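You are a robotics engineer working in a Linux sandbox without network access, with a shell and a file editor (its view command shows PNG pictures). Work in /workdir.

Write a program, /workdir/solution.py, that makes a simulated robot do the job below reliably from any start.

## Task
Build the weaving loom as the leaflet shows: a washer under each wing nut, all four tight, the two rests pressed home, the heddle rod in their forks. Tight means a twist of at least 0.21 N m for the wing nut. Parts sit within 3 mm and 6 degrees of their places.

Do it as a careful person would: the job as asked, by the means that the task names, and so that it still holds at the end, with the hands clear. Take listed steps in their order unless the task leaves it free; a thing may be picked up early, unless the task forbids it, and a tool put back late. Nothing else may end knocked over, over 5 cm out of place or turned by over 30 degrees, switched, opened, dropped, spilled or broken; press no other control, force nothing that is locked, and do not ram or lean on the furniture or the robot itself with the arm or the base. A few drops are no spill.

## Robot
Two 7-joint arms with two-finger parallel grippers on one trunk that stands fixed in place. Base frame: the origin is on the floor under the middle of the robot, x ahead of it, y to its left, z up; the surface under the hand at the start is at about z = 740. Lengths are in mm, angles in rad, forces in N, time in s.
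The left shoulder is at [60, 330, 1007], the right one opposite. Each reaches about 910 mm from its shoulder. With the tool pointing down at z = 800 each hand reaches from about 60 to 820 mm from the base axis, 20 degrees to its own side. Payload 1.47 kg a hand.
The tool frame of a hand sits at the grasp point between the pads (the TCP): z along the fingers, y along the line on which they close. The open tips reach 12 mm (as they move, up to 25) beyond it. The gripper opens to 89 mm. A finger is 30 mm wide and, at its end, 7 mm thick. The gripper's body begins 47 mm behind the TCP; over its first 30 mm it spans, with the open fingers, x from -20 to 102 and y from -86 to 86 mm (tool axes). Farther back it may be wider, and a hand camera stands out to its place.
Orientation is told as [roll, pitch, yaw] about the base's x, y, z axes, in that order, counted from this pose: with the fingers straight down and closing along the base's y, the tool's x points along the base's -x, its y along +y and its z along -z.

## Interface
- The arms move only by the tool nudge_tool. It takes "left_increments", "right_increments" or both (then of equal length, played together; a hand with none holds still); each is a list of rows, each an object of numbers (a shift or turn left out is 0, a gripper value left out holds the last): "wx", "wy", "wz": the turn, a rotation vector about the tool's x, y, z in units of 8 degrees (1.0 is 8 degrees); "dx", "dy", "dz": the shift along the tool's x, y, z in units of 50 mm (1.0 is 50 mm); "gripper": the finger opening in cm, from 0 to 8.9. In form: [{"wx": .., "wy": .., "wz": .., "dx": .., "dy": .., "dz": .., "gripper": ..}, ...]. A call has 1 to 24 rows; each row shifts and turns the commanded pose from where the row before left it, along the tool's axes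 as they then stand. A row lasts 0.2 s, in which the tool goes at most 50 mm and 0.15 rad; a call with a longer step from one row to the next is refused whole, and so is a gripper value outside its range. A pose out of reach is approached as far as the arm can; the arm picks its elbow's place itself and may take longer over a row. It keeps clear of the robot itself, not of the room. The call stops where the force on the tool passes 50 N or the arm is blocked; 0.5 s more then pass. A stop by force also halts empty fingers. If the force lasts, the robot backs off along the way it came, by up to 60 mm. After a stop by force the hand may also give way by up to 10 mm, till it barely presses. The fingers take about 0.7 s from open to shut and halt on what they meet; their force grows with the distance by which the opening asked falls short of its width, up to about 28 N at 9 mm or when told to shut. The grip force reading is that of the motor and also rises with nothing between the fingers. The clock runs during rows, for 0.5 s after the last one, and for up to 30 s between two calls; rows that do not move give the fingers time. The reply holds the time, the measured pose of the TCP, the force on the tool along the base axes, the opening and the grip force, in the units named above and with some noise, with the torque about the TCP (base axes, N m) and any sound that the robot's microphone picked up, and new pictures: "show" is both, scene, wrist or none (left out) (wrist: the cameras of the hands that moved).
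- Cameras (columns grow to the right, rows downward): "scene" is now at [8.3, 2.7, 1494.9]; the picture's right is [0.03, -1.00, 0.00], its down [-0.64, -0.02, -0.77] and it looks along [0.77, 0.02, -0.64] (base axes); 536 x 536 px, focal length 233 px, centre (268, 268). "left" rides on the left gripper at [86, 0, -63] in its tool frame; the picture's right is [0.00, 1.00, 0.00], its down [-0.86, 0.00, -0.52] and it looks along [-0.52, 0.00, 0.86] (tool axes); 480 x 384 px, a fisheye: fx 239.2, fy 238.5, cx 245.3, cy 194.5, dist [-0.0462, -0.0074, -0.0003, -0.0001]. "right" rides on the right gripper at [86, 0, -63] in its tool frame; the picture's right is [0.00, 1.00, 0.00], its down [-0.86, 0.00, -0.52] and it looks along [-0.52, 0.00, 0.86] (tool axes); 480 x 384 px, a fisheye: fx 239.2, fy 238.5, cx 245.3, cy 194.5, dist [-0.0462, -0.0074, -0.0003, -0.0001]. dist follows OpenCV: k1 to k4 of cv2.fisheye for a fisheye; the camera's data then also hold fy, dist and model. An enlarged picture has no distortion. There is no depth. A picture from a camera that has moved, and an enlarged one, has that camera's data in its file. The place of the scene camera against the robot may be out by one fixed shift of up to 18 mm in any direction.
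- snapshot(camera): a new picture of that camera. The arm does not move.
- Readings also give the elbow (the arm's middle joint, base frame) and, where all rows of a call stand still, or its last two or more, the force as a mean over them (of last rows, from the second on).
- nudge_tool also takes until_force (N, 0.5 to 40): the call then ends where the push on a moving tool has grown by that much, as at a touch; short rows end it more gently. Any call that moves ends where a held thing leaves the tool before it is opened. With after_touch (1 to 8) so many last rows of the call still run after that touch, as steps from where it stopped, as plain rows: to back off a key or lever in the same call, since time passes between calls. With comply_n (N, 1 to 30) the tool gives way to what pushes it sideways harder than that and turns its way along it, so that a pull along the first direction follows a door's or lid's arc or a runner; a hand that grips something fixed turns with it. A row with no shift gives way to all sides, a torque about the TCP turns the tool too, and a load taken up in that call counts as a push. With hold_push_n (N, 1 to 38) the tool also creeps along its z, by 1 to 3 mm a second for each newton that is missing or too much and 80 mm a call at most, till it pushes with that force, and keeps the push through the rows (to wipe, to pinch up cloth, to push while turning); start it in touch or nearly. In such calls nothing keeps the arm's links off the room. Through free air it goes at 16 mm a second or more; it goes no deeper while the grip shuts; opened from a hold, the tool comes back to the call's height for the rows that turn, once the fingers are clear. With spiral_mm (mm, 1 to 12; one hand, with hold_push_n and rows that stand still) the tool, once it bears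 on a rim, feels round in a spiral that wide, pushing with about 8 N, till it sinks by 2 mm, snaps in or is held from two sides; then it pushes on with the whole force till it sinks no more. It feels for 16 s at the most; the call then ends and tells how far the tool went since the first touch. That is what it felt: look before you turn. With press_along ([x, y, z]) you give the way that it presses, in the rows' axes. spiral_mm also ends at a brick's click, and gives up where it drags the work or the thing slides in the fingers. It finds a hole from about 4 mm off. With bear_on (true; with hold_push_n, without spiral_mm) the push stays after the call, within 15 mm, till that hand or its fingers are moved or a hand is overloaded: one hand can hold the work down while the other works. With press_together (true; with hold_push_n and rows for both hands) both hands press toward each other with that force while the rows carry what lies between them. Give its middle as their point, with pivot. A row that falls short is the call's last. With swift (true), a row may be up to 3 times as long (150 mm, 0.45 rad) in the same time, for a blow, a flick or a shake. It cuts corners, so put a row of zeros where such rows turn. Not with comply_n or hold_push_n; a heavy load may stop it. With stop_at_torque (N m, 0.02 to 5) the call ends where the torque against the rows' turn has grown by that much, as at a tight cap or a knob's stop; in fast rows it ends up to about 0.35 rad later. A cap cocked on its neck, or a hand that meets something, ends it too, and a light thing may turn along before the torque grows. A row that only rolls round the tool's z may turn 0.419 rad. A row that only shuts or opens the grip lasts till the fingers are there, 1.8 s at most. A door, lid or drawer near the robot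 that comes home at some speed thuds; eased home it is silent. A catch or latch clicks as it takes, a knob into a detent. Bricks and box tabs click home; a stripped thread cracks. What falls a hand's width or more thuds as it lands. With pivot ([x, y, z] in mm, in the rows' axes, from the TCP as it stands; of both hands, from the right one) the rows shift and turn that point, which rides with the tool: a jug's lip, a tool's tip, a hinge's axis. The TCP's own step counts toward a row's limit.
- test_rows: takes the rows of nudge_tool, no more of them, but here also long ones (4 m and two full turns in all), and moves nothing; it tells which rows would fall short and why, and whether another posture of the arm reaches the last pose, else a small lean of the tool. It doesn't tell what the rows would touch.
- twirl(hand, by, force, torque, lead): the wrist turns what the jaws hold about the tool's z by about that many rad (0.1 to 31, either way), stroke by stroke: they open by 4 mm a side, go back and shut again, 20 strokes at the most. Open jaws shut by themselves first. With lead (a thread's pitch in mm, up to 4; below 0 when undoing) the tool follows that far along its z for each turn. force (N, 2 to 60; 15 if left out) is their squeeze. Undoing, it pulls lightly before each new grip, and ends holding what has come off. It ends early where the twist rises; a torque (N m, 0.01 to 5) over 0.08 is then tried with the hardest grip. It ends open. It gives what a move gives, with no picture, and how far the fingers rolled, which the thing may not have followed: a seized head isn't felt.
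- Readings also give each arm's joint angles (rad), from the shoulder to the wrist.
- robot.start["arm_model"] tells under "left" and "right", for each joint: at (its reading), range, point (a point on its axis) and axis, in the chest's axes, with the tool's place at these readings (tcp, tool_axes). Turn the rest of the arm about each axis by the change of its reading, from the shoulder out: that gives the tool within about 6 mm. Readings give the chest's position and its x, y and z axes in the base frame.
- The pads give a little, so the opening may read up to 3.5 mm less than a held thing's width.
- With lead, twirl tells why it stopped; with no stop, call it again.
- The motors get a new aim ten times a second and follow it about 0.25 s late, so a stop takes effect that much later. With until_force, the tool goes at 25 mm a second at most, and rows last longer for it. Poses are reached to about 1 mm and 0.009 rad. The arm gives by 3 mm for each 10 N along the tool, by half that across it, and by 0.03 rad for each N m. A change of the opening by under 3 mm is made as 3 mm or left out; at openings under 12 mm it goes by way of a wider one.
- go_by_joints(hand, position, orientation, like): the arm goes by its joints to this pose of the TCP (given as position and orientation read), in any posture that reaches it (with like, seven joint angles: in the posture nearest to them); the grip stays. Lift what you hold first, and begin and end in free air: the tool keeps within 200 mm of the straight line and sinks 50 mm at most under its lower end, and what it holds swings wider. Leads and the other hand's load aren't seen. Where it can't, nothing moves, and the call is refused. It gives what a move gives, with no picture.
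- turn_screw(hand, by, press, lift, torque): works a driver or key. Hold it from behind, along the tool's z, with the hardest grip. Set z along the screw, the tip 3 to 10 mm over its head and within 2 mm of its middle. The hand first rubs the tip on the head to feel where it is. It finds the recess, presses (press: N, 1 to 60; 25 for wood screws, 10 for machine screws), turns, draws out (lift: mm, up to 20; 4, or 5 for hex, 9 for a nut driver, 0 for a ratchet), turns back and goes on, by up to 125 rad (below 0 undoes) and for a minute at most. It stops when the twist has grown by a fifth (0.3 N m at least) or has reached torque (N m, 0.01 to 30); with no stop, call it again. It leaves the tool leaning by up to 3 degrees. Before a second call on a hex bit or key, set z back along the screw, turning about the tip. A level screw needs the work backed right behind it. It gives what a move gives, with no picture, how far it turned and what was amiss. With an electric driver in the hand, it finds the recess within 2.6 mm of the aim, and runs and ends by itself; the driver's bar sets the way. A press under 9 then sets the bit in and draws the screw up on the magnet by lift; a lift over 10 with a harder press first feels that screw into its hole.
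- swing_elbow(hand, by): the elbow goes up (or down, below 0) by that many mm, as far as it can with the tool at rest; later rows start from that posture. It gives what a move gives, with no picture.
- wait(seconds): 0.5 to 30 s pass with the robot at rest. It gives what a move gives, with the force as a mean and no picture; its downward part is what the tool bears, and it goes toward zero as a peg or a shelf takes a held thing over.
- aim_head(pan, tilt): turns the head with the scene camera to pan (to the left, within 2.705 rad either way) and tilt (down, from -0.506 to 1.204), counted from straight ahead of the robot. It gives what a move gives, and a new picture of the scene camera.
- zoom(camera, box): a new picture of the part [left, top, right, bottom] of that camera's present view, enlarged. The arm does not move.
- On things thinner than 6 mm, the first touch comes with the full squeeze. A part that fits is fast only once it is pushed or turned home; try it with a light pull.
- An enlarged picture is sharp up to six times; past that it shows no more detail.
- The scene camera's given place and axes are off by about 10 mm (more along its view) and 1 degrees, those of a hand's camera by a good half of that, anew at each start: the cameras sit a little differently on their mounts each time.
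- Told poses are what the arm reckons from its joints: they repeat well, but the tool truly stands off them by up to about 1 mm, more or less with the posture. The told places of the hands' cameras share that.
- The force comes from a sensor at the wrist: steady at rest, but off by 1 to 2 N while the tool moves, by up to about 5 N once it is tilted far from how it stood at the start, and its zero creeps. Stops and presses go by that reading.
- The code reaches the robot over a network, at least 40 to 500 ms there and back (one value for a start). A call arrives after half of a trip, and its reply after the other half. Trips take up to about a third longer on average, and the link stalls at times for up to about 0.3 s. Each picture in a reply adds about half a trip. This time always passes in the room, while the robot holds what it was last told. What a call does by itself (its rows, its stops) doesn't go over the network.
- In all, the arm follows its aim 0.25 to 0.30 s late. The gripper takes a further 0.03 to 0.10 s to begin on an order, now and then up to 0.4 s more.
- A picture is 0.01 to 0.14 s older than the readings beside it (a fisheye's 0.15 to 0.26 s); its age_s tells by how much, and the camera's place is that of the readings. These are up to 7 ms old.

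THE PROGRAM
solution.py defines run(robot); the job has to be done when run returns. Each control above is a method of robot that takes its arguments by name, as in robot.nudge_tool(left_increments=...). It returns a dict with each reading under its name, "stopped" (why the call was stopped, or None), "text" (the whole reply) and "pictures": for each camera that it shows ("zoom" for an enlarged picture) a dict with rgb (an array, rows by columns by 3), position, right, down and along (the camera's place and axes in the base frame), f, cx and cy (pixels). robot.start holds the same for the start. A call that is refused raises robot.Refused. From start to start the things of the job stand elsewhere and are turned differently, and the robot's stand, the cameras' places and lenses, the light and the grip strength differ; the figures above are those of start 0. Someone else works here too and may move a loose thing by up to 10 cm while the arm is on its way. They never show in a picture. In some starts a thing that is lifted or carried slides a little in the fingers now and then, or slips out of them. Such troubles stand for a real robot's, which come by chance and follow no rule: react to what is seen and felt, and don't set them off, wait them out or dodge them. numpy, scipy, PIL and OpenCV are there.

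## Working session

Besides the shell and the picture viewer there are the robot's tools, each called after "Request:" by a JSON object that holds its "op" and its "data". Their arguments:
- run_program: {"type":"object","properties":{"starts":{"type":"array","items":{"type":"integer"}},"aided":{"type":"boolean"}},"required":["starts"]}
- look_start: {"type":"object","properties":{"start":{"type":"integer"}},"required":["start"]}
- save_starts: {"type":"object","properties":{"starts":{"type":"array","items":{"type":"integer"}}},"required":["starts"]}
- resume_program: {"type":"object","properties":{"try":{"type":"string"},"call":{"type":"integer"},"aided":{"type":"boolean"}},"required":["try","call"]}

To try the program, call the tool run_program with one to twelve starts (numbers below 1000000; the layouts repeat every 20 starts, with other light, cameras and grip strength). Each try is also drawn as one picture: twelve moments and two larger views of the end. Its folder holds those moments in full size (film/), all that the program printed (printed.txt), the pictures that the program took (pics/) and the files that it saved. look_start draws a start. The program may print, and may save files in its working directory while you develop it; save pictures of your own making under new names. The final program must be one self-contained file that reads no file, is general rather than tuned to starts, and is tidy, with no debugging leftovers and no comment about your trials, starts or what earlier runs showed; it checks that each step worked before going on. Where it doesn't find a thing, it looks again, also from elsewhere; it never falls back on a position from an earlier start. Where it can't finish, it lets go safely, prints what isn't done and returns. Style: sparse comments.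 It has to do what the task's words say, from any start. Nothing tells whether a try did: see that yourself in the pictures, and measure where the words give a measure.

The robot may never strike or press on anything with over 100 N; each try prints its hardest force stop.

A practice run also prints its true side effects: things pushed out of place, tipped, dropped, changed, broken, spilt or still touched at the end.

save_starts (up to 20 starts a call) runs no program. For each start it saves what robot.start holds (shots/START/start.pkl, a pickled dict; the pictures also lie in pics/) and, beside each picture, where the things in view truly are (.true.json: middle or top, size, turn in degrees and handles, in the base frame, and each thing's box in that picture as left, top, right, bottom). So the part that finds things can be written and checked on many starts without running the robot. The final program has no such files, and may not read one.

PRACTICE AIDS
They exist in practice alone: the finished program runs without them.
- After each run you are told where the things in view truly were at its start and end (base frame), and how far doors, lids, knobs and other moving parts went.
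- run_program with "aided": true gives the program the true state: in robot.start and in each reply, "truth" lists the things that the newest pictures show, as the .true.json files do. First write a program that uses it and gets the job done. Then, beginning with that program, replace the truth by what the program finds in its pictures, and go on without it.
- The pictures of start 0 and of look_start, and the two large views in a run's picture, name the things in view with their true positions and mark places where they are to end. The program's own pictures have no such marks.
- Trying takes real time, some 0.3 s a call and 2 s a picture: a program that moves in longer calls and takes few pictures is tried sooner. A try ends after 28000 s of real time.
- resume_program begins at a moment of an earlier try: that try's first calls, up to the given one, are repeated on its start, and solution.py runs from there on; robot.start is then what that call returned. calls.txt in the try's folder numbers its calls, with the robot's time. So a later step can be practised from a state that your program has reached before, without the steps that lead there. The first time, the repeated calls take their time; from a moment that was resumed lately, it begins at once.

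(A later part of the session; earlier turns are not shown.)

```bash
cd /workdir && cat job.py
```

```text
from work import *

BEAM_TOP = RAIL_H + BEAM_H
CORNERS = np.array([(s * HOLE_X, t * STUD_X, STUD_TOP) for s in (1, -1) for t in (1, -1)])
PLACES = [(kind, slot) for kind in (rail, beam, washer, nut, rest, rod) for slot in range(kind.count)]
AROUND_NUT, PINCH_Z = 42, 11 + tip_depth(2.5)
SNUG, TIGHT, TWIST_PER_RAD, HOLD_DOWN = 0.11, 0.35, 0.5, 26


def any_way(place):
    return [(0.0, frame(rz(a), place)) for a in np.arange(12) * np.pi / 6]


def upright(thing):
    return thing.T[2, 2] > 0.98


class Frame(Worker):
    """Keeps track of what is built. The site has the rails along its y; slots count from far to near and from left to right."""

    site = checked = None

    def mounted(self, kind, slot):
        return next((t for t in self.bench.all(kind, built=True) if t.slot == slot), None)

    def built(self):
        return [t for t in self.bench.things[1:] if t.built]

    def tight_nuts(self):
        return [t for t in self.bench.all(nut) if t.fast]

    @property
    def stage(self):
        return len(self.built()), len(self.tight_nuts())

    def mount(self, thing, slot):
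        thing.built, thing.slot = True, slot
        thing.offset = inv(self.place(thing.kind, slot)) @ thing.T

    def stud_tops(self):
        return np.array([top for side in (0, 1) for top in
                         sorted(apply(self.mounted(rail, side).T, [(s * STUD_X, 0, STUD_TOP) for s in (1, -1)]), key=lambda p: -p[1])])

    def place(self, kind, slot):
        """Where a part belongs, as the rails lie now."""
        if kind is rail:
            return self.site @ frame(p=(HOLE_X, -HOLE_X)[slot] * X) @ QUARTER
        if kind is rest:
            return self.mounted(rail, slot).T @ frame(p=RAIL_H * UP)
        tops = self.stud_tops()
        if kind in (washer, nut):
            return frame(p=tops[slot] + (BEAM_TOP + WASHER_H * (kind is nut) - STUD_TOP) * UP)
        a, b = tops[[slot, slot + 2]] if kind is beam else (tops[:2].mean(0), tops[2:].mean(0))
        return frame(heading(a - b), (a + b) / 2 + (RAIL_H + 28 * (kind is rod) - STUD_TOP) * UP)

    def follow_rails(self, poses):
        """Puts the rails at these poses, and the site and all that is built on them to suit."""
        for side, T in enumerate(poses):
            self.mounted(rail, side).T = T
        tops = self.stud_tops()
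        self.site = frame(heading(tops[0] - tops[1]), np.r_[tops[:2, :2].mean(0), BOARD_Z]) @ inv(QUARTER) @ frame(p=-HOLE_X * X)
        for t in self.built():
            t.T = t.T if t.kind is rail else self.place(t.kind, t.slot) @ t.offset

    def framed(self):
        return len(self.bench.all(beam, built=True)) == 2

    def layout(self):
        """The middle and the yaw of the two rails, and how far the near one lies to the left of the far one."""
        far, near = (self.mounted(rail, side).T for side in (0, 1))
        yaw = np.mean([wrap(yaw_of(T) - np.pi / 2, np.pi) for T in (far, near)])
        return np.r_[(far + near)[:2, 3] / 2, yaw, (near - far)[:3, 3] @ rz(yaw) @ Y]

    def lay_out(self, x, y, yaw, shear):
        poses = [frame(rz(yaw), [x, y, BOARD_Z]) @ frame(p=[s * HOLE_X, -s * shear / 2, 0]) @ QUARTER for s in (1, -1)]
        self.follow_rails([nearer_way(T, self.mounted(rail, side).T) for side, T in enumerate(poses)])

    def locate(self, views):
        """Finds the frame by its colours, wherever it was pushed."""
        best, rng, layers = self.layout(), np.random.default_rng(0), []
        corner, across = best[:2] - 320, np.linspace(-1, 1, 4)
        on_rails = [(s * HOLE_X + 15 * u, v) for s in (1, -1) for u in across for v in np.linspace(-95, 95, 11)]
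        on_beams = [(u, (STUD_X, -STUD_X)[t.slot] + 14 * v) for t in self.bench.all(beam, built=True)
                    for u in np.linspace(-109, 109, 11) for v in across]
        for kind, points, z in ((rail, on_rails, 0), (rail, on_rails, RAIL_H), (beam, on_beams, RAIL_H), (beam, on_beams, BEAM_TOP)):
            P = grid(*(np.arange(c, c + 640, 2.0) for c in corner), BOARD_Z + z)
            layers.append((top_view(views, P, lambda view, Q: evidence(view, kind, Q, [])), *np.transpose(points)))

        def scores(trials):
            x, y, yaw, shear = trials.T[..., None]
            found = []
            for level, u, v in layers:
                at = x + 1j * y + np.exp(1j * yaw) * (u + 1j * (v - shear * u / (2 * HOLE_X)))
                found.append(sample(level, (np.stack([at.imag, at.real], -1) - corner[::-1]) / 2))
            return np.hstack(found).mean(1)

        for width in (60, 60, 60, 25, 25, 10, 10, 4, 4, 1.5):
            trials = np.vstack([best, best + rng.normal(size=(1500, 4)) * [width, width, width / 250, min(width, 5)]])
            best = trials[scores(trials).argmax()]
        if scores(best[None])[0] < 0.25:
            raise Lost('the frame is not in sight')
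        self.lay_out(*best)

    def refit(self, views, point, reach=4.0, around=45):
        """Moves the rails to suit these views of what lies around the point, the last view most closely."""
        if self.framed():
            self.lay_out(*self.layout())
        rails = [self.mounted(rail, side).T for side in (0, 1)]
        rails = [frame(rz(yaw_of(T)), np.r_[T[:2, 3], BOARD_Z]) for T in rails]
        centre, axes = frame(p=point), self.site[:3, :3]
        shares = [(T[:3, 3] - point) @ axes[:, 0] / (2 * HOLE_X) for T in rails]
        near = self.bench.near(point, around + 45)
        parts = [t for t in near if t in self.built() and t.kind is not nut and t.gap(point)[0] < around]
        sights = [[v.behind([t for t in near if t is not own]) for v in views] for own in parts]
        askew = [(v.tool - views[-1].tool)[:3, 1] for v in views]

        def move(x):
            whole = nudged(centre, np.r_[x[:3], 0, 0, x[3]]) @ inv(centre)
            self.follow_rails([whole @ nudged(T, share * np.r_[axes[:, :2] @ x[4:6], 0, 0, x[6]]) for T, share in zip(rails, shares)])

        def place(x):
            move(x)
            play = {beam: np.r_[x[8:10], 0], washer: np.r_[x[10:12], 0]}
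            return [(v, t.kind.shape, shifted(t.T, play.get(t.kind, 0) + x[7] * by))
                    for t, sight in zip(parts, sights) for v, by in zip(sight, askew)]

        loose = 0.4 if self.framed() else reach
        best, most = np.zeros(12), 0.45
        for wide, tinted in ((reach, 0.6), (reach, 0), (3 * reach, 0.6)):
            x, met = fit(place, [wide, wide, 1.2, 0.4 * wide, loose, wide, loose, 0.7, 0.6, 0.6, 0.3, 0.3], wide, rounds=8, tinted=tinted)
            best, most = (x, met) if met > most + 0.05 else (best, most)
            if most > 0.7:
                break
        move(best)
        if not best.any():
            raise Lost('the frame is not where it was')

    def gauge(self, views, kind, slot):
        """The pose of a part at that place in these views, or None if they show none."""
        known, home = self.mounted(kind, slot), self.place(kind, slot)
        if kind is nut:
            starts, spread, reach = [lifted(home, h) @ frame(rz(k * np.pi / 6)) for h in (1.5, 6) for k in range(6)], [0.3, 0.3, 3, 0, 0, 20], 3
        elif kind is rest:
            starts, spread, reach = [lifted(home, h) for h in (0, 4, 8)], [0.5, 0.5, 3, 1, 1, 1], 2
        else:
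            starts, spread, reach = [known.T if kind is rail else home], [0.7, 0.7, 0.5, 0, 0, 0.3], 1.5
        T, met = max((self.bench.fit(views, Thing(kind, T), spread, reach, [known], rounds=8, tinted=0) for T in starts), key=lambda f: f[1])
        if kind is nut:
            met = 1.3 * np.sqrt(met * max(agreement(view, Thing(nut, T), []) for view in views))
        return T if met > 0.35 else None

    def covered(self, thing):
        under_nut = thing.kind is washer and self.mounted(nut, thing.slot)
        return under_nut or any(t.middle[2] > thing.middle[2] + 1 and t.gap(thing.points).min() < 2 for t in self.built())

    def audit(self):
        """Looks straight down on the rails: measures them and sees what is on them; gives the parts that are gone."""
        tops = self.stud_tops()
        spots = [tops[0], tops[:2].mean(0), tops[1], tops[3], tops[2:].mean(0), tops[2]]
        spots = spots if len(self.built()) >= PLACES.index((rest, 0)) else [spots[k] for k in (0, 2, 3, 5)]
        stands = {hand: [hand.eye_pose(spot, (0, 0.5, -0.5)[self.surveys % 3], 135) for spot in spots] for hand in self.hands}
        hand = max(self.hands, key=lambda h: min(h.arm.slack(T) for T in stands[h]))
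        self.go(hand, hand.above(stands[hand][0], 0), opening=89)
        views = []
        for spot, stand in zip(spots, stands[hand]):
            hand.insist(hand.move(hand.above(stand, 0), pause=2))
            views.append(hand.look(spot - 20 * UP, 42))
        self.refit(views, self.site[:3, 3], 4, 200)
        gone = [t for t in self.built() if not t.fast and not self.covered(t) and self.gauge(views, t.kind, t.slot) is None]
        self.bench.things = [t for t in self.bench.things if t not in gone]
        for kind, slot in PLACES[2:]:
            if not self.mounted(kind, slot) and all(self.mounted(*place) for place in PLACES[:PLACES.index((kind, 0))]):
                T = self.gauge(views, kind, slot)
                if T is not None:
                    self.bench.things.append(Thing(kind, T))
                    self.mount(self.bench.things[-1], slot)
        self.checked = self.stage
        return gone

    def check(self):
        for thing in self.audit():
            raise Lost(f'a {thing.kind.name} is not in its place')

    def take_stock(self, views):
        self.checked = None
        self.bench.things = [t for t in self.bench.things if t.built]
        if self.bench.all(beam):
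            self.locate(views)
            self.refit(views, self.site[:3, 3], 4, 200)
        else:
            for thing in self.built():
                thing.T, met = self.bench.fit(views, thing, [4, 4, 0.3, 0.1, 0.1, 2], 4)
                thing.built = met > 0.5
        if len(self.bench.all(rail, built=True)) == 2:
            self.audit()
        super().take_stock(views)


class Loom(Frame):
    """The steps of the job."""

    def begin(self):
        def cost(site):
            x, y = (site[:3, 3] - self.bench.board[:3, 3])[:2]
            blocking = sum(self.in_the_way(t, site) for t in self.bench.things[1:])
            return 0.4 * max(20 - self.slack_at(apply(site, CORNERS)), 0) + blocking + abs(x + 55) / 50 + abs(y - 30) / 200

        self.prepare()
        sites = (self.bench.board @ frame(p=[x, y, 0]) for x in (-68, -62, -55) for y in range(-20, 150, 10))
        self.site = self.first_site = min(sites, key=cost)
        self.slides = Counter()

    def slack_at(self, tops):
        tools = frames(pointing(0), tops + 35 * UP)
        return np.max([hand.arm.slack(tools) for hand in self.hands], 0).min()

    def in_the_way(self, thing, site):
        return (not thing.built and thing.kind is not rail
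                and (np.abs(apply(inv(site), thing.points)[:, :2]) < [HOLE_X + 24, 146]).all(1).any())

    def lay_rail(self):
        """Lays a rail, or first clears one thing out of its way."""
        for kind in {t.kind for t in self.bench.things if self.in_the_way(t, self.site)}:
            self.loose(kind)
        blocking = [t for t in self.bench.things if self.in_the_way(t, self.site)]
        slots = [side for side in (0, 1) if not self.mounted(rail, side)]
        if blocking:
            return self.put_aside(blocking[0])
        if len(self.loose(rail)) < len(slots):
            raise Lost('a rail is missing')
        options = []
        for thing, side in product(self.loose(rail), slots):
            place = Thing(rail, self.place(rail, side))
            if all(place.gap(t.points).min() > 5 for t in self.bench.all(rail) if t is not thing):
                carry = self.planner.carries(thing, thing.T, either_way(place.T), GRIPS[rail])
                options.append((carry.cost if carry else 99, thing, side))
        if not options:
            return self.put_aside(min(self.loose(rail), key=lambda t: t.middle[0]))
        _, thing, side = min(options, key=lambda o: o[0])
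        self.put(self.fetch(rail, either_way(self.place(rail, side)), suits=lambda t: t is thing), 0.35)
        self.mount(thing, side)
        self.site = nearer_way(thing.T, self.place(rail, side)) @ inv(self.place(rail, side)) @ self.site
        self.checked = None

    def askew(self):
        """Whether the near rail lies off its place beside the far one."""
        count, tight = self.stage
        if self.framed():
            share = abs(self.shear()) / (3.5 if count < 9 else {0: 1.6, 4: 2.8}.get(tight, 2.2))
        else:
            share = max(abs(self.shear()) / 3.5, np.abs((apply(inv(self.site), self.stud_tops()) - CORNERS)[2:, 0]).max() / 1.5)
        return share > 1 + self.slides[count] / 8

    def out_of_reach(self):
        count, tight = self.stage
        return self.framed() and tight < 4 and self.slack_at(self.stud_tops()) < 3 - self.slides[count]

    def shear(self):
        """How far the near rail has to move along its length."""
        return (self.place(rail, 1) - self.mounted(rail, 1).T)[:3, 3] @ self.site[:3, 1]

    def square(self):
        if self.tight_nuts() and not self.out_of_reach():
            self.loosen_nuts()
            self.check()
        self.slide_rail()

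    def slide_rail(self):
        """Slides the near rail until the frame is square, or with the whole frame until that is within reach."""
        far, thing = (self.mounted(rail, side) for side in (0, 1))
        change = nearer_way(self.place(rail, 1), thing.T) @ inv(thing.T)
        if self.out_of_reach():
            change = self.first_site @ inv(self.site)
        elif self.framed():
            change = frame(p=self.shear() * self.site[:3, 1])
        self.checked = None
        self.slides[self.stage[0]] += 1
        carry = self.planner.carries(thing, thing.T, [(0, thing.T)], GRIPS[rail])
        carry = carry and self.approach(carry)
        if carry and self.clasp(carry):
            hand, start = carry.hand, thing.T
            self.regard(hand)
            tool = change @ carry.tool @ carry.grasp @ inv(hand.grasp)
            tool = frame(rz(yaw_of(tool @ inv(hand.pose))) @ hand.pose[:3, :3], np.r_[tool[:2, 3], hand.pose[2, 3]])
            hand.insist(hand.move(tool, step=1 + np.linalg.norm(tool - hand.pose) / 20, pause=1))
            hand.settle(tool, 0.3, STUD_X)
            self.let_go(hand, carry.release)
            if self.framed():
                moved = thing.T @ inv(start)
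                across = self.site[:3, 0] * ((thing.T - start)[:3, 3] @ self.site[:3, 0])
                drawn = moved @ far.T if self.tight_nuts() else frame(moved[:3, :3] @ far.T[:3, :3], far.T[:3, 3] + across)
                self.follow_rails([drawn, thing.T])

    def sight_stud(self, hand, corner, last):
        """Measures a stud from two sides, turning the wrist in between and at last to that angle, and then the load."""
        top, views = self.stud_tops()[corner], []
        for angle in (last - 1.45 * np.sign(last), last):
            hand.insist(hand.follow(hand.wound(angle), pause=2))
            views.append(hand.look(top - 10 * UP, 24))
        self.refit(views, top)
        self.regard(hand)
        return views

    def set_in(self, thing, slot):
        """Looks whether a part that was let go is in its place, and counts it as built if so."""
        hand, thing.T = self.busy[0], nearer_way(self.place(thing.kind, slot), thing.T)
        self.mount(thing, slot)
        if self.gauge(self.pictures_of(hand, thing), thing.kind, slot) is None:
            thing.built = False
            raise Lost(f'a {thing.kind.name} is not in its place')

    def lay_beam(self, end):
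        carry = self.fetch(beam, either_way(self.place(beam, end)))
        hand, entry = carry.hand, STUD_TOP - RAIL_H

        def tool():
            return nearer_way(self.place(beam, end), carry.goal) @ inv(hand.grasp)

        for _ in range(3):
            self.go(hand, hand.above(shifted(tool(), (-90, 90)[end] * self.site[:3, 1]), entry + 60))
            self.regard(hand)
            tops = self.stud_tops()[[end, end + 2]]
            self.refit([hand.look(top - 10 * UP, 30) for top in tops], tops.mean(0), 3, HOLE_X)
            hand.insist(hand.move(lifted(tool(), entry + 22)))
            self.line_up(hand, tool(), entry + 3, 0.3)
            if self.ease_in(hand, lifted(tool(), entry - 7), 2, 4) and self.lower(hand, tool(), 1.0, force=7) < 6:
                self.let_go(hand, carry.release, 70)
                return self.set_in(carry.thing, end)
            self.rise(hand, entry + 20)
        raise Trouble('a beam does not go onto its studs')

    def put_washer(self, corner):
        carry = self.fetch(washer, any_way(self.stud_tops()[corner] - 6 * UP))
        hand, thing = carry.hand, carry.thing
        for _ in range(3):
            self.go(hand, hand.above(carry.goal @ inv(hand.grasp), 35))
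            self.sight_stud(hand, corner, hand.winding)
            tool = frame(rz(yaw_of(thing.T)), self.stud_tops()[corner]) @ inv(hand.grasp)
            depth = min(apply(tool, np.vstack(finger_parts(hand.opening)))[:, 2].min() - BOARD_Z - BEAM_TOP - 1, 7)
            if depth < 3.3:
                raise Trouble('a washer has slid in the fingers')
            self.line_up(hand, tool, 3, 0.3)
            if self.ease_in(hand, lifted(tool, -depth), max(depth - 4, 1.2), 4.5):
                self.let_go(hand, carry.release, 30)
                return self.set_in(thing, corner)
            self.rise(hand, 25)
        raise Trouble('a washer does not go onto its stud')

    def start_nut(self, corner):
        """Sets a wing nut on the stud and screws it on, or first stands one on its foot."""
        goals = any_way(self.stud_tops()[corner])
        if not self.planner.cheapest(self.loose(nut, upright), lambda thing: goals, [NUT_WINGS]):
            return self.put(self.fetch(nut, self.planner.upright_goals()))
        carry = self.fetch(nut, goals, [NUT_WINGS], upright)
        hand, thing = carry.hand, carry.thing
        for _ in range(3):
            self.go(hand, hand.above(carry.goal @ inv(carry.grasp), 30))
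            if self.gauge(self.sight_stud(hand, corner, 1.8)[1:], washer, corner) is None:
                raise Lost('a washer is not in its place')
            if np.linalg.norm(hand.grasp[:2, 3]) > 2 or not upright(thing):
                raise Trouble('a wing nut has slid in the fingers')
            tool = shifted(hand.aim, self.stud_tops()[corner] - apply(hand.aim, hand.grasp[:3, 3]))
            self.line_up(hand, tool, 2.5, 0.3)
            if self.ease_in(hand, lifted(tool, -5), 3, 3) or self.caught(hand):
                hand.load = None
                self.mount(thing, corner)
                return self.screw_on(corner, hand)
            self.rise(hand, 25)
        raise Trouble('a wing nut does not go onto its stud')

    def pinch_nut(self, corner, winding=1.8):
        """Takes a nut on its stud by the wings, with the wrist wound to about that angle."""
        thing = self.mounted(nut, corner)
        tool = frame(pointing(0), self.place(nut, corner)[:3, 3] + PINCH_Z * UP)
        hand = max(self.hands, key=lambda h: min(h.arm.slack(tool), 40) + 20 * (h in self.busy))
        self.go(hand, hand.above(tool, 35), opening=AROUND_NUT)
        views = []
        for angle in (winding - 1.5, winding):
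            hand.insist(hand.follow(hand.wound(angle), pause=2))
            views.append(hand.look(thing.middle, 26))
        self.refit(views, thing.middle, 3)
        T = self.gauge(views, nut, corner)
        if T is None:
            raise Lost('a wing nut is not to be seen on its stud')
        thing.T = frame(rz(yaw_of(T)), np.r_[self.stud_tops()[corner][:2], T[2, 3]])
        hand.insist(hand.follow(hand.rolled(-wrap(yaw_of(T) - yaw_of(hand.aim) + 0.6, np.pi) + 0.6), pause=1))
        tool = frame(hand.aim[:3, :3], thing.T[:3, 3] + PINCH_Z * UP)
        self.line_up(hand, tool, 20)
        if self.lower(hand, tool) > 2:
            raise Trouble('the hand does not get around a wing nut')
        hand.in_air = hand.felt
        hand.grip(0)
        return hand

    def grip_anew(self, hand, place):
        """Lets go of the wings, goes back by half a turn if the wrist has room for that, and pinches them again.

        Tells how much higher than at that place it had to grip to stay clear of the hub.
        """
        hand.aim = hand.pose
        back = frame(rz(yaw_of(hand.pose)) @ np.diag([1, -1, -1]), place)
        poses = [back @ frame(rz(-np.pi * k / 8)) for k in range(1 + 8 * (hand.winding < -0.3))]
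        hand.insist(hand.follow([hand.aim] + poses, pause=2, openings={0: AROUND_NUT}))
        hand.in_air = hand.felt
        for raised in (0, 2, 4):
            hand.follow([shifted(hand.aim, place + raised * UP - hand.pose[:3, 3])], pause=2, openings={2: 0})
            if 1.5 < hand.opening < 4:
                return raised
            hand.grip(AROUND_NUT)
        raise Lost('the wings of a nut are not between the fingers')

    def screw_on(self, corner, hand=None):
        """Runs a nut down by half turns and tightens it; the first nut is left loose until the frame has been checked."""
        first, hand = hand and not self.tight_nuts(), hand or self.pinch_nut(corner)
        thing, seat = self.mounted(nut, corner), self.place(nut, corner)[:3, 3]
        gap = min(thing.T[2, 3] - seat[2], 5.5)
        for _ in range(26):
            thing.fast = thing.snug and hand.wring(HOLD_DOWN, self.tightening(hand)) >= TIGHT
            if thing.fast:
                break
            start = hand.winding
            stroke = hand.rolled(min(start + 2.8, np.pi), 0.41 if gap > 1.4 else 0.135)
            thing.snug = bool(hand.follow(stroke, hold_push_n=4, stop_at_torque=SNUG))
            gap = max(gap - (start - hand.winding) / 6, 0)
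            thing.T = frame(rz(yaw_of(hand.pose)), seat + gap * UP)
            self.mount(thing, corner)
            if thing.snug and first and gap < 1.4:
                hand.follow(hand.rolled(-0.4, 0.2))
                break
            gap += self.grip_anew(hand, seat + (gap + PINCH_Z) * UP) / 2
        else:
            raise Trouble('a wing nut does not get tight')
        thing.T = frame(rz(yaw_of(hand.pose)), seat)
        self.mount(thing, corner)
        self.let_go(hand, AROUND_NUT, 30)

    def tightening(self, hand):
        """The steps by which the pinched nut is turned on until it is tight, or is found to be loose still."""
        start, twist = hand.winding, 0.0
        while twist < TIGHT and hand.winding > -2.5 and start - hand.winding < (0.9 if twist < 0.1 else 1.8):
            yield np.clip((TIGHT + 0.04 - twist) / TWIST_PER_RAD, 0.1, 0.4) if twist else 0.2
            twist = hand.borne[3]

    def loosen_nuts(self):
        self.checked = None
        for thing in self.tight_nuts():
            hand = self.pinch_nut(thing.slot, 0.3)
            thing.fast, thing.snug = False, True
            hand.wring(HOLD_DOWN, (-0.3, -0.7))
            self.let_go(hand, AROUND_NUT, 30)

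    def put_rest(self, side):
        carry = self.fetch(rest, either_way(lifted(self.place(rest, side), 3)))
        hand, thing, snaps = carry.hand, carry.thing, carry.hand.snaps

        def tool():
            return nearer_way(self.place(rest, side), carry.goal) @ inv(hand.grasp)

        for _ in range(3):
            self.go(hand, hand.above(tool(), 55))
            middle = self.place(rest, side)[:3, 3]
            self.refit([hand.look(middle, 35)], middle, 3)
            self.regard(hand)
            self.line_up(hand, tool(), 14.5)
            if hand.snaps > snaps or self.ease_in(hand, lifted(tool(), 8), 1.5, 6) or hand.snaps > snaps or self.caught(hand):
                if hand.snaps == snaps:
                    self.lower(hand, tool(), force=15)
                thing.T, thing.fast = tool() @ hand.grasp, hand.snaps > snaps
                self.mount(thing, side)
                return self.let_go(hand, carry.release)
            self.rise(hand, 25)
        raise Trouble('a rest does not go into its holes')

    def press_rest(self, side):
        """Presses on the fork, harder and harder, until the rest snaps home."""
        thing = self.mounted(rest, side)

        def tool():
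            return frame(pointing(yaw_of(self.site)), self.place(rest, side)[:3, 3] + (REST_H + tip_depth(24)) * UP)

        hand = max(self.hands, key=lambda h: min(h.arm.slack(tool()), 40) + 20 * (h in self.busy))
        self.go(hand, hand.above(tool(), 45), opening=24)
        self.find_rest(hand, side)
        self.line_up(hand, tool(), 20)
        snaps = hand.snaps
        self.lower(hand, tool(), 2)
        for force in (12, 20, 28, 38):
            if hand.snaps == snaps:
                hand.follow([hand.aim] * 8, hold_push_n=force)
                hand.aim = hand.pose
        if hand.snaps == snaps:
            hand.shift(-16 * UP, step=0.7, until_force=40)
        self.rise(hand, 45)
        if hand.snaps > snaps or self.find_rest(hand, side) < 2:
            thing.T, thing.fast = nearer_way(self.place(rest, side), thing.T), True
            self.mount(thing, side)

    def find_rest(self, hand, side):
        """Measures a rest on its rail; tells how high it stands over its place."""
        middle = self.mounted(rest, side).middle
        views = [hand.look(middle, 40)]
        self.refit(views, middle, 3)
        T = self.gauge(views, rest, side)
        if T is None:
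            raise Lost('a rest is not in its place')
        return (T - self.place(rest, side))[2, 3]

    def put_rod(self):
        carry = self.fetch(rod, either_way(self.place(rod, 0)))
        hand = carry.hand

        def tool():
            return nearer_way(self.place(rod, 0), carry.goal) @ inv(hand.grasp)

        self.go(hand, hand.above(shifted(tool(), -70 * self.site[:3, 1]), 60))
        self.regard(hand)
        middles = np.array([self.mounted(rest, side).middle for side in (0, 1)])
        self.refit([hand.look(middle, 36) for middle in middles], middles.mean(0), 3, HOLE_X)
        hand.insist(hand.move(lifted(tool(), 40)))
        self.line_up(hand, tool(), 18, 0.4)
        if not self.ease_in(hand, tool(), 2.5, 5):
            raise Trouble('the rod does not go into the forks')
        self.let_go(hand, carry.release, 70)
        self.set_in(carry.thing, 0)

    def undone(self):
        """What is still to do, in order: words, step and its arguments."""
        if self.site is None:
            yield 'find the parts', self.begin
            return
        for side in range(2):
            if not self.mounted(rail, side):
                yield f'lay rail {side + 1}', self.lay_rail
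        count, tight = self.stage
        if len(self.bench.all(rail, built=True)) == 2:
            if self.checked is None or (self.checked != self.stage and (count in (2, 8, 9, 12, len(PLACES)) and tight in (0, 4) or tight == 1)):
                yield 'check the frame', self.check
            elif self.checked == self.stage and (self.askew() or self.out_of_reach()):
                yield 'square the frame', self.square
        for end in range(2):
            if not self.mounted(beam, end):
                yield f'lay beam {end + 1}', self.lay_beam, end
        for corner in (0, 2, 1, 3):
            if not self.mounted(washer, corner):
                yield f'put on washer {corner + 1}', self.put_washer, corner
        for corner in range(4):
            if not self.mounted(nut, corner):
                yield f'screw on wing nut {corner + 1}', self.start_nut, corner
            elif not self.mounted(nut, corner).fast:
                yield f'tighten wing nut {corner + 1}', self.screw_on, corner
        for side in range(2):
            if not self.mounted(rest, side):
                yield f'set in rest {side + 1}', self.put_rest, side
            elif not self.mounted(rest, side).fast:
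                yield f'press home rest {side + 1}', self.press_rest, side
        if not self.mounted(rod, 0):
            yield 'lay the heddle rod in the forks', self.put_rod

    def free_hands(self):
        for hand in self.hands:
            if hand.load and not hand.load.built:
                self.put_back(hand)
            elif hand.opening < 85:
                hand.load = None
                hand.grip(max(hand.opening + 5, AROUND_NUT * (hand.opening < 12)))
            if hand.pose[2, 3] < SWING_Z:
                self.rise(hand, 50)

    def build(self):
        """Does step after step; after a mishap it puts down what it holds and looks at everything anew."""
        tries, upset = Counter(), False
        while True:
            words, step, *arguments = next(self.undone(), (None, None))
            stage = words, upset, self.site is not None and len(self.built())
            tries[stage] += 1
            if step is None or tries[stage] > 12:
                return
            try:
                if upset:
                    self.free_hands()
                    if self.site is not None:
                        self.survey()
                else:
                    step(*arguments)
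                upset = False
            except MISHAPS as trouble:
                print(trouble)
                upset = True

    def withdraw(self):
        for _ in range(3):
            try:
                self.free_hands()
                for hand in self.busy:
                    self.park(hand)
                return
            except MISHAPS as trouble:
                print(trouble)


def run(robot):
    loom = Loom(robot)
    loom.build()
    loom.withdraw()
    left = [words for words, *_ in loom.undone()]
    print('Not done: ' + ', '.join(left) if left else 'The loom is built.')
```

```bash
cd /workdir && cat work.py
```

```text
from plan import *


def righted(thing):
    """Its pose once it has rocked onto its foot."""
    rim = frame(p=thing.points[thing.points[:, 2].argmin()])
    rock = turn(unit(np.cross(thing.T[:3, 2], UP)) * np.arccos(min(thing.T[2, 2], 1)))
    return rim @ frame(rock) @ inv(rim) @ thing.T


class Worker:
    """Finds, takes and puts down things with either hand."""

    def __init__(self, robot):
        self.robot, self.state = robot, dict(robot.start)
        self.hands = [Hand(robot, self.state, name) for name in ('left', 'right')]
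        self.busy = list(self.hands)
        self.bench = self.planner = self.carry = None
        self.surveys = 0

    def park(self, hand):
        hand.travel(frame(pointing(0, 0.1), [380, 520 * hand.side, 980]), self.bench.wall if self.bench else np.inf)

    def go(self, hand, goal, **how):
        for other in self.busy:
            if other is not hand:
                self.park(other)
        self.busy = [hand]
        hand.travel(goal, self.bench.wall, **how)

    def prepare(self):
        try:
            self.bench = Bench([View(picture) for picture in self.state['pictures'].values()])
        except Trouble:
            views = []
            for hand in self.hands:
                hand.travel(frame(pointing(0, 0.2), [480, 280 * hand.side, 1080]))
                views.append(hand.view(self.robot.snapshot(camera=hand.name)['pictures'][hand.name]))
            self.bench = Bench(views)
        self.planner = Planner(self.bench, self.hands)
        for hand in self.hands:
            hand.study_fingers()
        self.busy, views = [], []
        for hand in self.hands:
            middle = apply(self.bench.board, [-70, 330 * hand.side, 0])
            self.go(hand, hand.above(hand.eye_pose(middle, 2.2 * hand.side, 200), 0), opening=89)
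            side = [hand.look(middle + [x, 0, 0], 130) for x in (-40, 160)]
            tiles = self.overview(hand, 0)
            board = refine(side + tiles, BOARD, self.bench.board, [20, 20, 0, 0, 0, 3], 25, step=12)[0]
            hand.fix, self.bench.holders.T, _ = hand.fit_mount(hand.fix, 5, [side, tiles], board)
            hand.cast = self.bench.cast(tiles)
            for view in tiles:
                view.T, view.cast = view.told @ hand.fix, hand.cast
            views += tiles
        self.take_stock(views)

    def overview(self, hand, variant):
        """Enlarged pictures of the hand's half of the table; each variant is taken from another place."""
        x, y, yaw = ((-130, 250, 0), (-180, 150, 0.7), (-150, 330, -0.7))[variant % 3]
        place = apply(self.bench.board, [x, y * hand.side, 310])
        self.go(hand, hand.above(frame(pointing(yaw * hand.side, 0.2), place), 0), opening=89)
        return [hand.look(apply(self.bench.board, [x, y * hand.side, 0]), 125) for x in (-290, -70, 110) for y in (110, 330, 520)]

    def survey(self):
        self.surveys += 1
        self.take_stock([view for hand in self.hands for view in self.overview(hand, self.surveys)])

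    def take_stock(self, views):
        bench = self.bench
        bench.things = [t for t in bench.things if t.built]
        for kind in (rail, beam, rod, nut, rest, washer):
            bench.search(views, kind, kind.count - len(bench.all(kind)), bench.board[:2, 3] - [420, 560], (600, 1110))

    def pictures_of(self, hand, thing):
        if thing.kind.radius < 60:
            return [hand.look(thing.points, 9)]
        along = thing.kind.points[:, 0]
        return [hand.look(thing.points[s * along > 20], 8) for s in (1, -1)]

    def inspect(self, hand, thing):
        """Measures where a loose thing lies from where the hand is."""
        bench, views = self.bench, self.pictures_of(hand, thing)
        if thing.kind in LYING:
            found, sure = bench.best_pose(views, thing.kind, thing.middle, [thing], guesses=[thing.T])
            T, good = found.T, sure > (0.25 if same_turn(found.T[:3, :3], thing.T[:3, :3], 0.15) else 0.4)
        else:
            flat = [0, 0, 0] if thing.kind is washer else [3, 3, 3] if thing.kind is not rod else [0, 0, 3]
            trial = Thing(thing.kind, bench.fit(views, thing, [5, 5, 1.5] + flat, 6 if thing.kind.radius > 60 else 3.5)[0])
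            trial.T, met = bench.fit(views, trial, [2, 2, 0.7] + flat, 1.5, skip=[thing], tinted=0.6)
            trial.T = levelled(trial)
            bench.set_down(trial, views[0], 4, [thing])
            T, met = bench.fit(views, trial, [2, 2, 0.7, 0.2, 0.2, flat[2]], 1.5, skip=[thing], tinted=0.6)
            good = met > 0.55
        if not good:
            raise Lost(f'a {thing.kind.name} is not where it was')
        thing.T, thing.studied = T, True

    def stand_over(self, point, height):
        """Brings a hand's camera so high over the point, and gives that hand."""
        stands = [(hand, hand.eye_pose(point + 25 * rz(yaw) @ X, yaw, height)) for hand in self.hands for yaw in (0.0, -0.7, 0.7)]
        hand, stand = max(stands, key=lambda s: min(s[0].arm.slack(s[1]), 60) + 20 * (s[0] in self.busy) - 20 * abs(s[1][1, 0]))
        self.go(hand, hand.above(stand, 0), opening=89)
        return hand

    def study(self, thing):
        """Looks closely, from two sides, at a small thing and those of its kind next to it."""
        bench, kind = self.bench, thing.kind
        group = [t for t in bench.all(kind, built=False) if not t.studied and np.linalg.norm(t.middle - thing.middle) < 2 * kind.radius]
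        points = np.vstack([t.points for t in group])
        hand = self.stand_over(points.mean(0), 160)
        views = [hand.look(points, 0.6 * kind.radius)]
        aside = max((hand.aim @ frame(p=70 * s * Y) for s in (1, -1)), key=hand.arm.slack)
        hand.insist(hand.move(hand.above(aside, 0), pause=2))
        views.append(hand.look(points, 0.6 * kind.radius))
        bench.things = [t for t in bench.things if t not in group]
        found = bench.search(views, kind, len(group), points.min(0)[:2] - 15, np.ptp(points, axis=0)[:2] + 30)
        for t in found:
            guesses = [old.T for old in (t, *group) if np.linalg.norm(old.middle - t.middle) < kind.radius]
            better, sure = bench.best_pose(views, kind, t.middle, [t], guesses=guesses)
            t.T, t.studied = better.T, sure > 0.25
        if sum(t.studied for t in found) < len(group):
            raise Lost(f'a {kind.name} is not where it was')

    def regard(self, hand):
        """Measures how the load sits in the hand."""
        thing, views = hand.load, self.pictures_of(hand, hand.load)
        thing.T = views[0].tool @ hand.grasp
        T, met = self.bench.held_pose(views, thing, hand.opening < 5)
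        if met < 0.55:
            raise Lost(f'the {thing.kind.name} is not to be seen in the hand')
        thing.T, hand.grasp = T, inv(views[0].tool) @ T

    def lower(self, hand, goal, beyond=0.0, force=3.5):
        """Goes down to the pose, slowly at last, and stops at a touch; tells how far above the pose it ends."""
        end = shifted(hand.aim, goal[:3, 3] - hand.pose[:3, 3])
        slow = lifted(end, min(4, hand.aim[2, 3] - end[2, 3]))
        hand.follow(hand.way(hand.aim, slow, 10) + hand.way(slow, lifted(end, -beyond), 1), until_force=force)
        return hand.pose[2, 3] - goal[2, 3]

    def ease_in(self, hand, goal, short, force):
        """Lowers the load to the pose, feeling around where it bears on a rim; tells whether it ends less than so short."""
        axes, centre = heading(hand.aim[:3, 0]), apply(goal, hand.grasp[:3, 3])
        ways = [np.r_[s * axes[:, k], 0, 0, 0] for k in (0, 1) for s in (1, -1, 0)]
        ways += [np.r_[0, 0, 0, 0, 0, 2 * s] for s in (1, -1, 0) if hand.load.kind is rest]
        for width in (0, 1.5, 2.5):
            if width:
                pressed = frame(p=-centre) @ lifted(hand.aim, -1.0)
                poses = [nudged(frame(p=centre), width * way) @ pressed for way in ways]
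                hand.move(*(T for T in poses for _ in range(2)), until_force=15)
            if self.lower(hand, goal, 0.5, force) < short:
                return True
        return False

    def caught(self, hand):
        """Lifts the load a little; where the frame comes up with it, sets it down again and tells so."""
        start = hand.pose
        hand.move(lifted(hand.aim, 8), step=2, pause=6)
        if hand.borne[2] > -0.6:
            return False
        self.lower(hand, start, 1.0)
        return True

    def snagged(self, hand):
        """Whether the load hangs on what is built."""
        near = self.bench.near(hand.load.middle, 30, [self.bench.holders])
        return hand.load.kind in LYING and any(t.built for t in near) and self.caught(hand)

    def line_up(self, hand, goal, height, within=0.35, **how):
        """Goes to that height straight above the pose, exactly; with a load it stops at a touch."""
        over = lifted(goal, height)
        hand.insist(hand.move(over, pause=1, **(dict(step=10, until_force=6) if hand.load else how)))
        hand.settle(over, within, hand.load.kind.radius if hand.load else 30)

    def rise(self, hand, height):
        goal = hand.above(hand.aim, height)
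        for _ in range(4):
            first = lifted(hand.aim, min(10, height))
            stopped = hand.follow(hand.way(hand.aim, first, 4) + hand.way(first, goal, 20), pause=2)
            if not stopped:
                break
        hand.insist(stopped)

    def approach(self, carry):
        """Looks at the thing from above its grip; gives the same carry for where it truly lies, if there is one."""
        hand, thing = carry.hand, carry.thing
        self.go(hand, hand.above(carry.tool, 70 if thing.kind.radius > 60 else 42), opening=carry.opening)
        self.inspect(hand, thing)
        exact = self.planner.carries(thing, thing.T, either_way(carry.goal), [carry.grip], [hand], carry.cost + 3)
        if exact and angle_of(exact.tool[:3, :3].T @ carry.tool[:3, :3]) < 0.4 and np.linalg.norm((exact.tool - carry.tool)[:3, 3]) < 60:
            return exact
        self.planner.failed.append((hand, carry.tool))
        return None

    def clasp(self, carry):
        """Goes down around the thing and grips it; tells whether that worked."""
        hand, grip = carry.hand, carry.grip
        self.line_up(hand, carry.tool, 35, openings={0: carry.opening})
        tips = apply(carry.tool, grip.lows)
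        grounded = (tips[:, 2] - self.bench.ground(tips, 1.5)).min() < 0.8
        for other in self.bench.near(carry.thing.middle, carry.thing.kind.radius + 5):
            other.studied &= other.gap(carry.thing.points).min() > 4
        height = self.lower(hand, carry.tool, 2.0 * grounded)
        if height < 2.5:
            if grounded and height < 0.5:
                hand.shift(1.5 * UP, pause=1)
            if grip is OVER_EDGE:
                hand.shift(4.5 * unit((carry.thing.middle - hand.pose[:3, 3]) * [1, 1, 0]), step=0.7, until_force=3)
            hand.grip(max(grip.width - 9, 0))
            if max(grip.width - 4, 1.5) < hand.opening < grip.width + 2:
                self.carry = carry
                hand.load, hand.grasp = carry.thing, inv(hand.pose) @ carry.tool @ carry.grasp
                hand.grasp[1, 3] = carry.grasp[1, 3]
                return True
            hand.grip(carry.opening)
        self.planner.failed.append((hand, carry.tool))
        self.rise(hand, 45)
        return False

    def let_go(self, hand, opening, height=50):
        hand.load = None
        hand.grip(opening)
        self.rise(hand, height)

    def put(self, carry, within=0.8):
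        """Sets the load down at the carry's goal and sees how it lies."""
        hand, thing = carry.hand, carry.thing
        planned = carry.goal @ inv(carry.grasp)
        self.go(hand, hand.above(planned, 35))
        self.regard(hand)
        tool = carry.goal @ inv(hand.grasp)
        if thing.kind in LYING:
            held, within = planned @ hand.grasp, 3
            tool = shifted(planned, (self.planner.laid(thing.kind, held[:3, :3], apply(carry.goal, thing.kind.middle)) - held)[:3, 3])
        self.line_up(hand, tool, 10, within)
        beyond = 0.7 if thing.kind is nut else 2.0
        if self.lower(hand, tool, beyond) > 6 and self.lower(hand, tool, beyond, 7) > (9 if thing.kind in LYING else 6):
            raise Trouble(f'something is in the way of the {thing.kind.name}')
        self.let_go(hand, carry.release)
        if thing.kind is nut and thing.T[2, 2] > 0.6:
            thing.T = righted(thing)
        try:
            self.inspect(hand, thing)
        except Lost:
            if thing.kind not in LYING:
                raise
            thing.studied = False

    def put_back(self, hand):
        """Sets the load down where it was taken, or failing that where it is."""
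        try:
            if self.snagged(hand):
                self.let_go(hand, self.carry.opening)
            elif hand.pose[2, 3] > self.carry.tool[2, 3] + 3:
                self.go(hand, hand.above(self.carry.tool, 45))
                hand.insist(hand.move(lifted(self.carry.tool, 30)))
        except Trouble as trouble:
            print(trouble)
        if hand.load:
            P = hand.load.points
            self.lower(hand, lifted(hand.pose, -(P[:, 2] - self.bench.ground(P)).min()), 2.0)
            self.let_go(hand, self.carry.opening)

    def put_aside(self, thing):
        self.put(self.fetch(thing.kind, self.planner.resting_goals(thing), suits=lambda t: t is thing))

    def make_room(self, things):
        """Pushes one of the things, none of which can be gripped, into the open, or moves what hems them in."""
        stroke = self.planner.push(things)
        for kind in () if stroke and stroke[0] < -2.5 else LYING:
            near = self.loose(kind, lambda t: t not in things and min(t.gap(thing.middle)[0] for thing in things) < 90)
            carry = self.planner.cheapest(near, self.planner.resting_goals, GRIPS[kind])
            if carry:
                return self.put_aside(carry.thing)
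        if stroke is None:
            raise Trouble(f'there is no way to take a {things[0].kind.name}')
        self.push(*stroke[1:])

    def edge_out(self, thing):
        """Pushes a washer that lies flat toward an edge, over which its rim can be pinched."""
        hand = self.stand_over(thing.middle, 140)
        self.inspect(hand, thing)
        view = hand.look(thing.middle, 45).behind(self.bench.near(thing.middle, 120, [self.bench.holders]))
        self.bench.holders.T = refine([view], BOARD, self.bench.board, [1, 1, 0, 0, 0, 0], 2)[0]
        stroke = self.planner.push([thing])
        if stroke is None:
            raise Trouble('a washer lies flat and cannot be brought to an edge')
        thing.T = frame(heading(stroke[4]), thing.T[:3, 3])
        if stroke[5] > 0.7:
            self.push(*stroke[1:])

    def push(self, thing, hand, touch, d, length):
        start = shifted(touch, -5 * d)
        self.go(hand, hand.above(start, 45), opening=0)
        self.line_up(hand, start, 40, 0.6)
        self.planner.failed.append((hand, start))
        if self.lower(hand, start) < 2:
            hand.shift((length - (hand.pose - touch)[:3, 3] @ d) * d, step=4, until_force=10)
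            thing.T = shifted(thing.T, max((hand.pose - touch)[:3, 3] @ d, 0) * d)
            hand.shift(-4 * d)
        self.rise(hand, 45)
        for other in self.bench.near(thing.middle, 50):
            other.studied = False

    def loose(self, kind, suits=lambda thing: True):
        """The loose things of a kind; those that may lie in any way have been looked at closely."""
        while kind in LYING and any(not t.studied for t in self.bench.all(kind, built=False)):
            self.study(next(t for t in self.bench.all(kind, built=False) if not t.studied))
        return [t for t in self.bench.all(kind, built=False) if suits(t)]

    def fetch(self, kind, goals, grips=None, suits=lambda thing: True):
        """Ends with a thing of the kind in a hand, in a grip that suits one of the (cost, pose) goals."""
        for _ in range(10):
            things = self.loose(kind, suits)
            if not things:
                raise Lost(f'a {kind.name} is missing')
            carry, final = self.planner.first_carry(things, goals, grips or GRIPS[kind])
            if carry is None:
                self.edge_out(things[0]) if kind is washer else self.make_room(things)
                continue
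            carry = self.approach(carry)
            if carry and self.clasp(carry):
                if self.snagged(carry.hand):
                    self.let_go(carry.hand, carry.opening)
                    raise Lost(f'a {kind.name} is fast on the frame')
                self.rise(carry.hand, 45)
                self.regard(carry.hand)
                if final:
                    return carry
                self.put(carry)
        raise Trouble(f'a {kind.name} could not be taken')
```

```bash
cd /workdir && for s in 240 242 243 244 247 248 251 253 256 257; do echo "== $s"; grep -E 'PRINT|BUG|END' runs/028_start$s/dev.log | sed -E 's/ +/ /g' | cut -c1-130; done
```

```text
== 240
 237.5 #190 PRINT a beam has slipped out of the hand [21.1, 88.8]
 580.6 #428 PRINT a wing nut has slipped out of the hand [88.4, 22.4]
1264.6 #804 PRINT a wing nut has slipped out of the hand [41.9, 20.5]
2017.4 #1214 PRINT the frame is not where it was [24.4, 54.5]
2071.5 #1259 PRINT the frame is not where it was [23.8, 88.8]
2187.4 #1355 PRINT The loom is built. [88.8, 88.8]
2187.4 #1355 END real 12696 cpu 302
== 242
1694.1 #1017 PRINT The loom is built. [88.8, 69.2]
1694.1 #1017 END real 10549 cpu 191
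== 243
 338.7 #265 PRINT a washer is not where it was [23.0, 31.7]
 412.6 #313 PRINT a washer is not where it was [89.0, 31.7]
 479.0 #360 PRINT a washer is not where it was [89.0, 32.0]
 549.2 #407 PRINT a washer is not where it was [89.0, 32.0]
 618.9 #454 PRINT a washer is not where it was [89.0, 31.7]
1897.3 #1154 PRINT a wing nut could not be taken [41.9, 40.6]
2051.8 #1265 PRINT the frame is not where it was [89.0, 89.0]
2149.2 #1332 PRINT a washer lies flat and cannot be brought to an edge [89.0, 89.0]
2203.1 #1373 PRINT a washer lies flat and cannot be brought to an edge [89.0, 89.0]
2262.1 #1414 PRINT a washer lies flat and cannot be brought to an edge [89.0, 89.0]
2319.3 #1455 PRINT a washer lies flat and cannot be brought to an edge [89.0, 89.0]
2370.5 #1496 PRINT a washer lies flat and cannot be brought to an edge [89.0, 89.0]
2401.7 #1524 END real 13503 cpu 462
== 244
 97.8 #54 PRINT a rail is not where it was [45.6, 88.8]
 761.6 #410 PRINT a wing nut has slid in the fingers [2.9, 88.8]
 922.9 #500 PRINT a wing nut has slid in the fingers [2.9, 88.8]
1325.9 #685 PRINT a wing nut has slipped out of the hand [88.8, 20.8]
1931.8 #948 PRINT a wing nut is missing [42.0, 40.8]
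2304.3 #1128 PRINT a rest has slipped out of the hand [88.8, 30.4]
2536.7 #1245 END real 13504 cpu 296
== 247
 203.1 #164 PRINT a beam has slipped out of the hand [21.3, 45.6]
 240.8 #203 PRINT a beam is missing [88.9, 88.9]
 359.8 #284 PRINT the washer is not to be seen in the hand [17.9, 88.9]
 435.1 #338 PRINT the washer is not to be seen in the hand [17.9, 88.9]
 553.4 #419 PRINT the washer is not to be seen in the hand [17.9, 88.9]
 665.9 #498 PRINT the washer is not to be seen in the hand [17.9, 88.9]
 739.1 #549 PRINT the washer is not to be seen in the hand [17.9, 88.9]
 814.3 #602 PRINT the washer is not to be seen in the hand [17.9, 88.9]
 878.6 #653 PRINT the washer is not to be seen in the hand [17.9, 88.9]
1436.6 #1002 PRINT a wing nut has slid in the fingers [2.7, 88.9]
2141.1 #1356 PRINT a wing nut has slipped out of the hand [42.2, 22.4]
2516.6 #1573 END real 13533 cpu 445
== 248
 85.0 #54 PRINT a rail is not where it was [45.6, 88.8]
1165.3 #689 PRINT a wing nut has slipped out of the hand [88.8, 22.4]
2240.8 #1209 END real 13504 cpu 270
== 251
 83.5 #54 PRINT a rail is not where it was [45.5, 88.5]
 851.2 #516 PRINT a wing nut has slipped out of the hand [88.9, 22.8]
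1407.6 #811 PRINT the rest is not to be seen in the hand [40.2, 39.9]
1560.5 #887 PRINT the rest is not to be seen in the hand [88.9, 39.9]
1707.1 #962 PRINT the rest is not to be seen in the hand [88.9, 39.9]
1849.2 #1039 PRINT the rest is not to be seen in the hand [88.9, 39.9]
1994.4 #1114 PRINT the rest is not to be seen in the hand [88.9, 39.9]
2129.3 #1192 PRINT the rest is not to be seen in the hand [88.9, 39.9]
2715.3 #1484 END real 13503 cpu 575
== 253
 813.5 #567 PRINT a wing nut has slid in the fingers [2.8, 40.3]
1749.8 #1036 PRINT a rest has slipped out of the hand [31.1, 53.5]
1922.7 #1169 PRINT The loom is built. [88.5, 88.5]
1922.7 #1169 END real 12053 cpu 236
== 256
1303.3 #768 PRINT a wing nut has slipped out of the hand [88.8, 22.8]
1571.7 #907 PRINT a rest is not where it was [53.6, 88.4]
1863.3 #1107 PRINT The loom is built. [88.8, 41.2]
1863.3 #1107 END real 12071 cpu 234
== 257
 820.1 #528 PRINT a wing nut has slipped out of the hand [88.7, 0.0]
 887.3 #574 PRINT the right hand cannot reach [229. 66. 843.] [88.7, 88.7]
 930.3 #612 PRINT the left hand cannot reach [230. 67. 847.] [88.7, 88.7]
 975.7 #648 PRINT the left hand cannot reach [231. 68. 847.] [88.7, 88.7]
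1022.7 #684 PRINT the left hand cannot reach [229. 67. 845.] [88.7, 88.7]
1066.2 #720 PRINT the left hand cannot reach [230. 67. 847.] [88.7, 88.7]
1111.3 #756 PRINT the left hand cannot reach [231. 68. 847.] [88.7, 88.7]
1157.5 #792 PRINT the left hand cannot reach [230. 67. 845.] [88.7, 88.7]
1204.1 #828 PRINT the left hand cannot reach [230. 67. 847.] [88.7, 88.7]
1252.7 #864 PRINT the left hand cannot reach [231. 69. 847.] [88.7, 88.7]
1298.9 #900 PRINT the left hand cannot reach [230. 67. 845.] [88.7, 88.7]
1353.9 #938 PRINT Not done: screw on wing nut 2, screw on wing nut 3, screw on wing nut 4, set in rest 1, set in rest 2, lay the h
1353.9 #938 END real 6844 cpu 234
```

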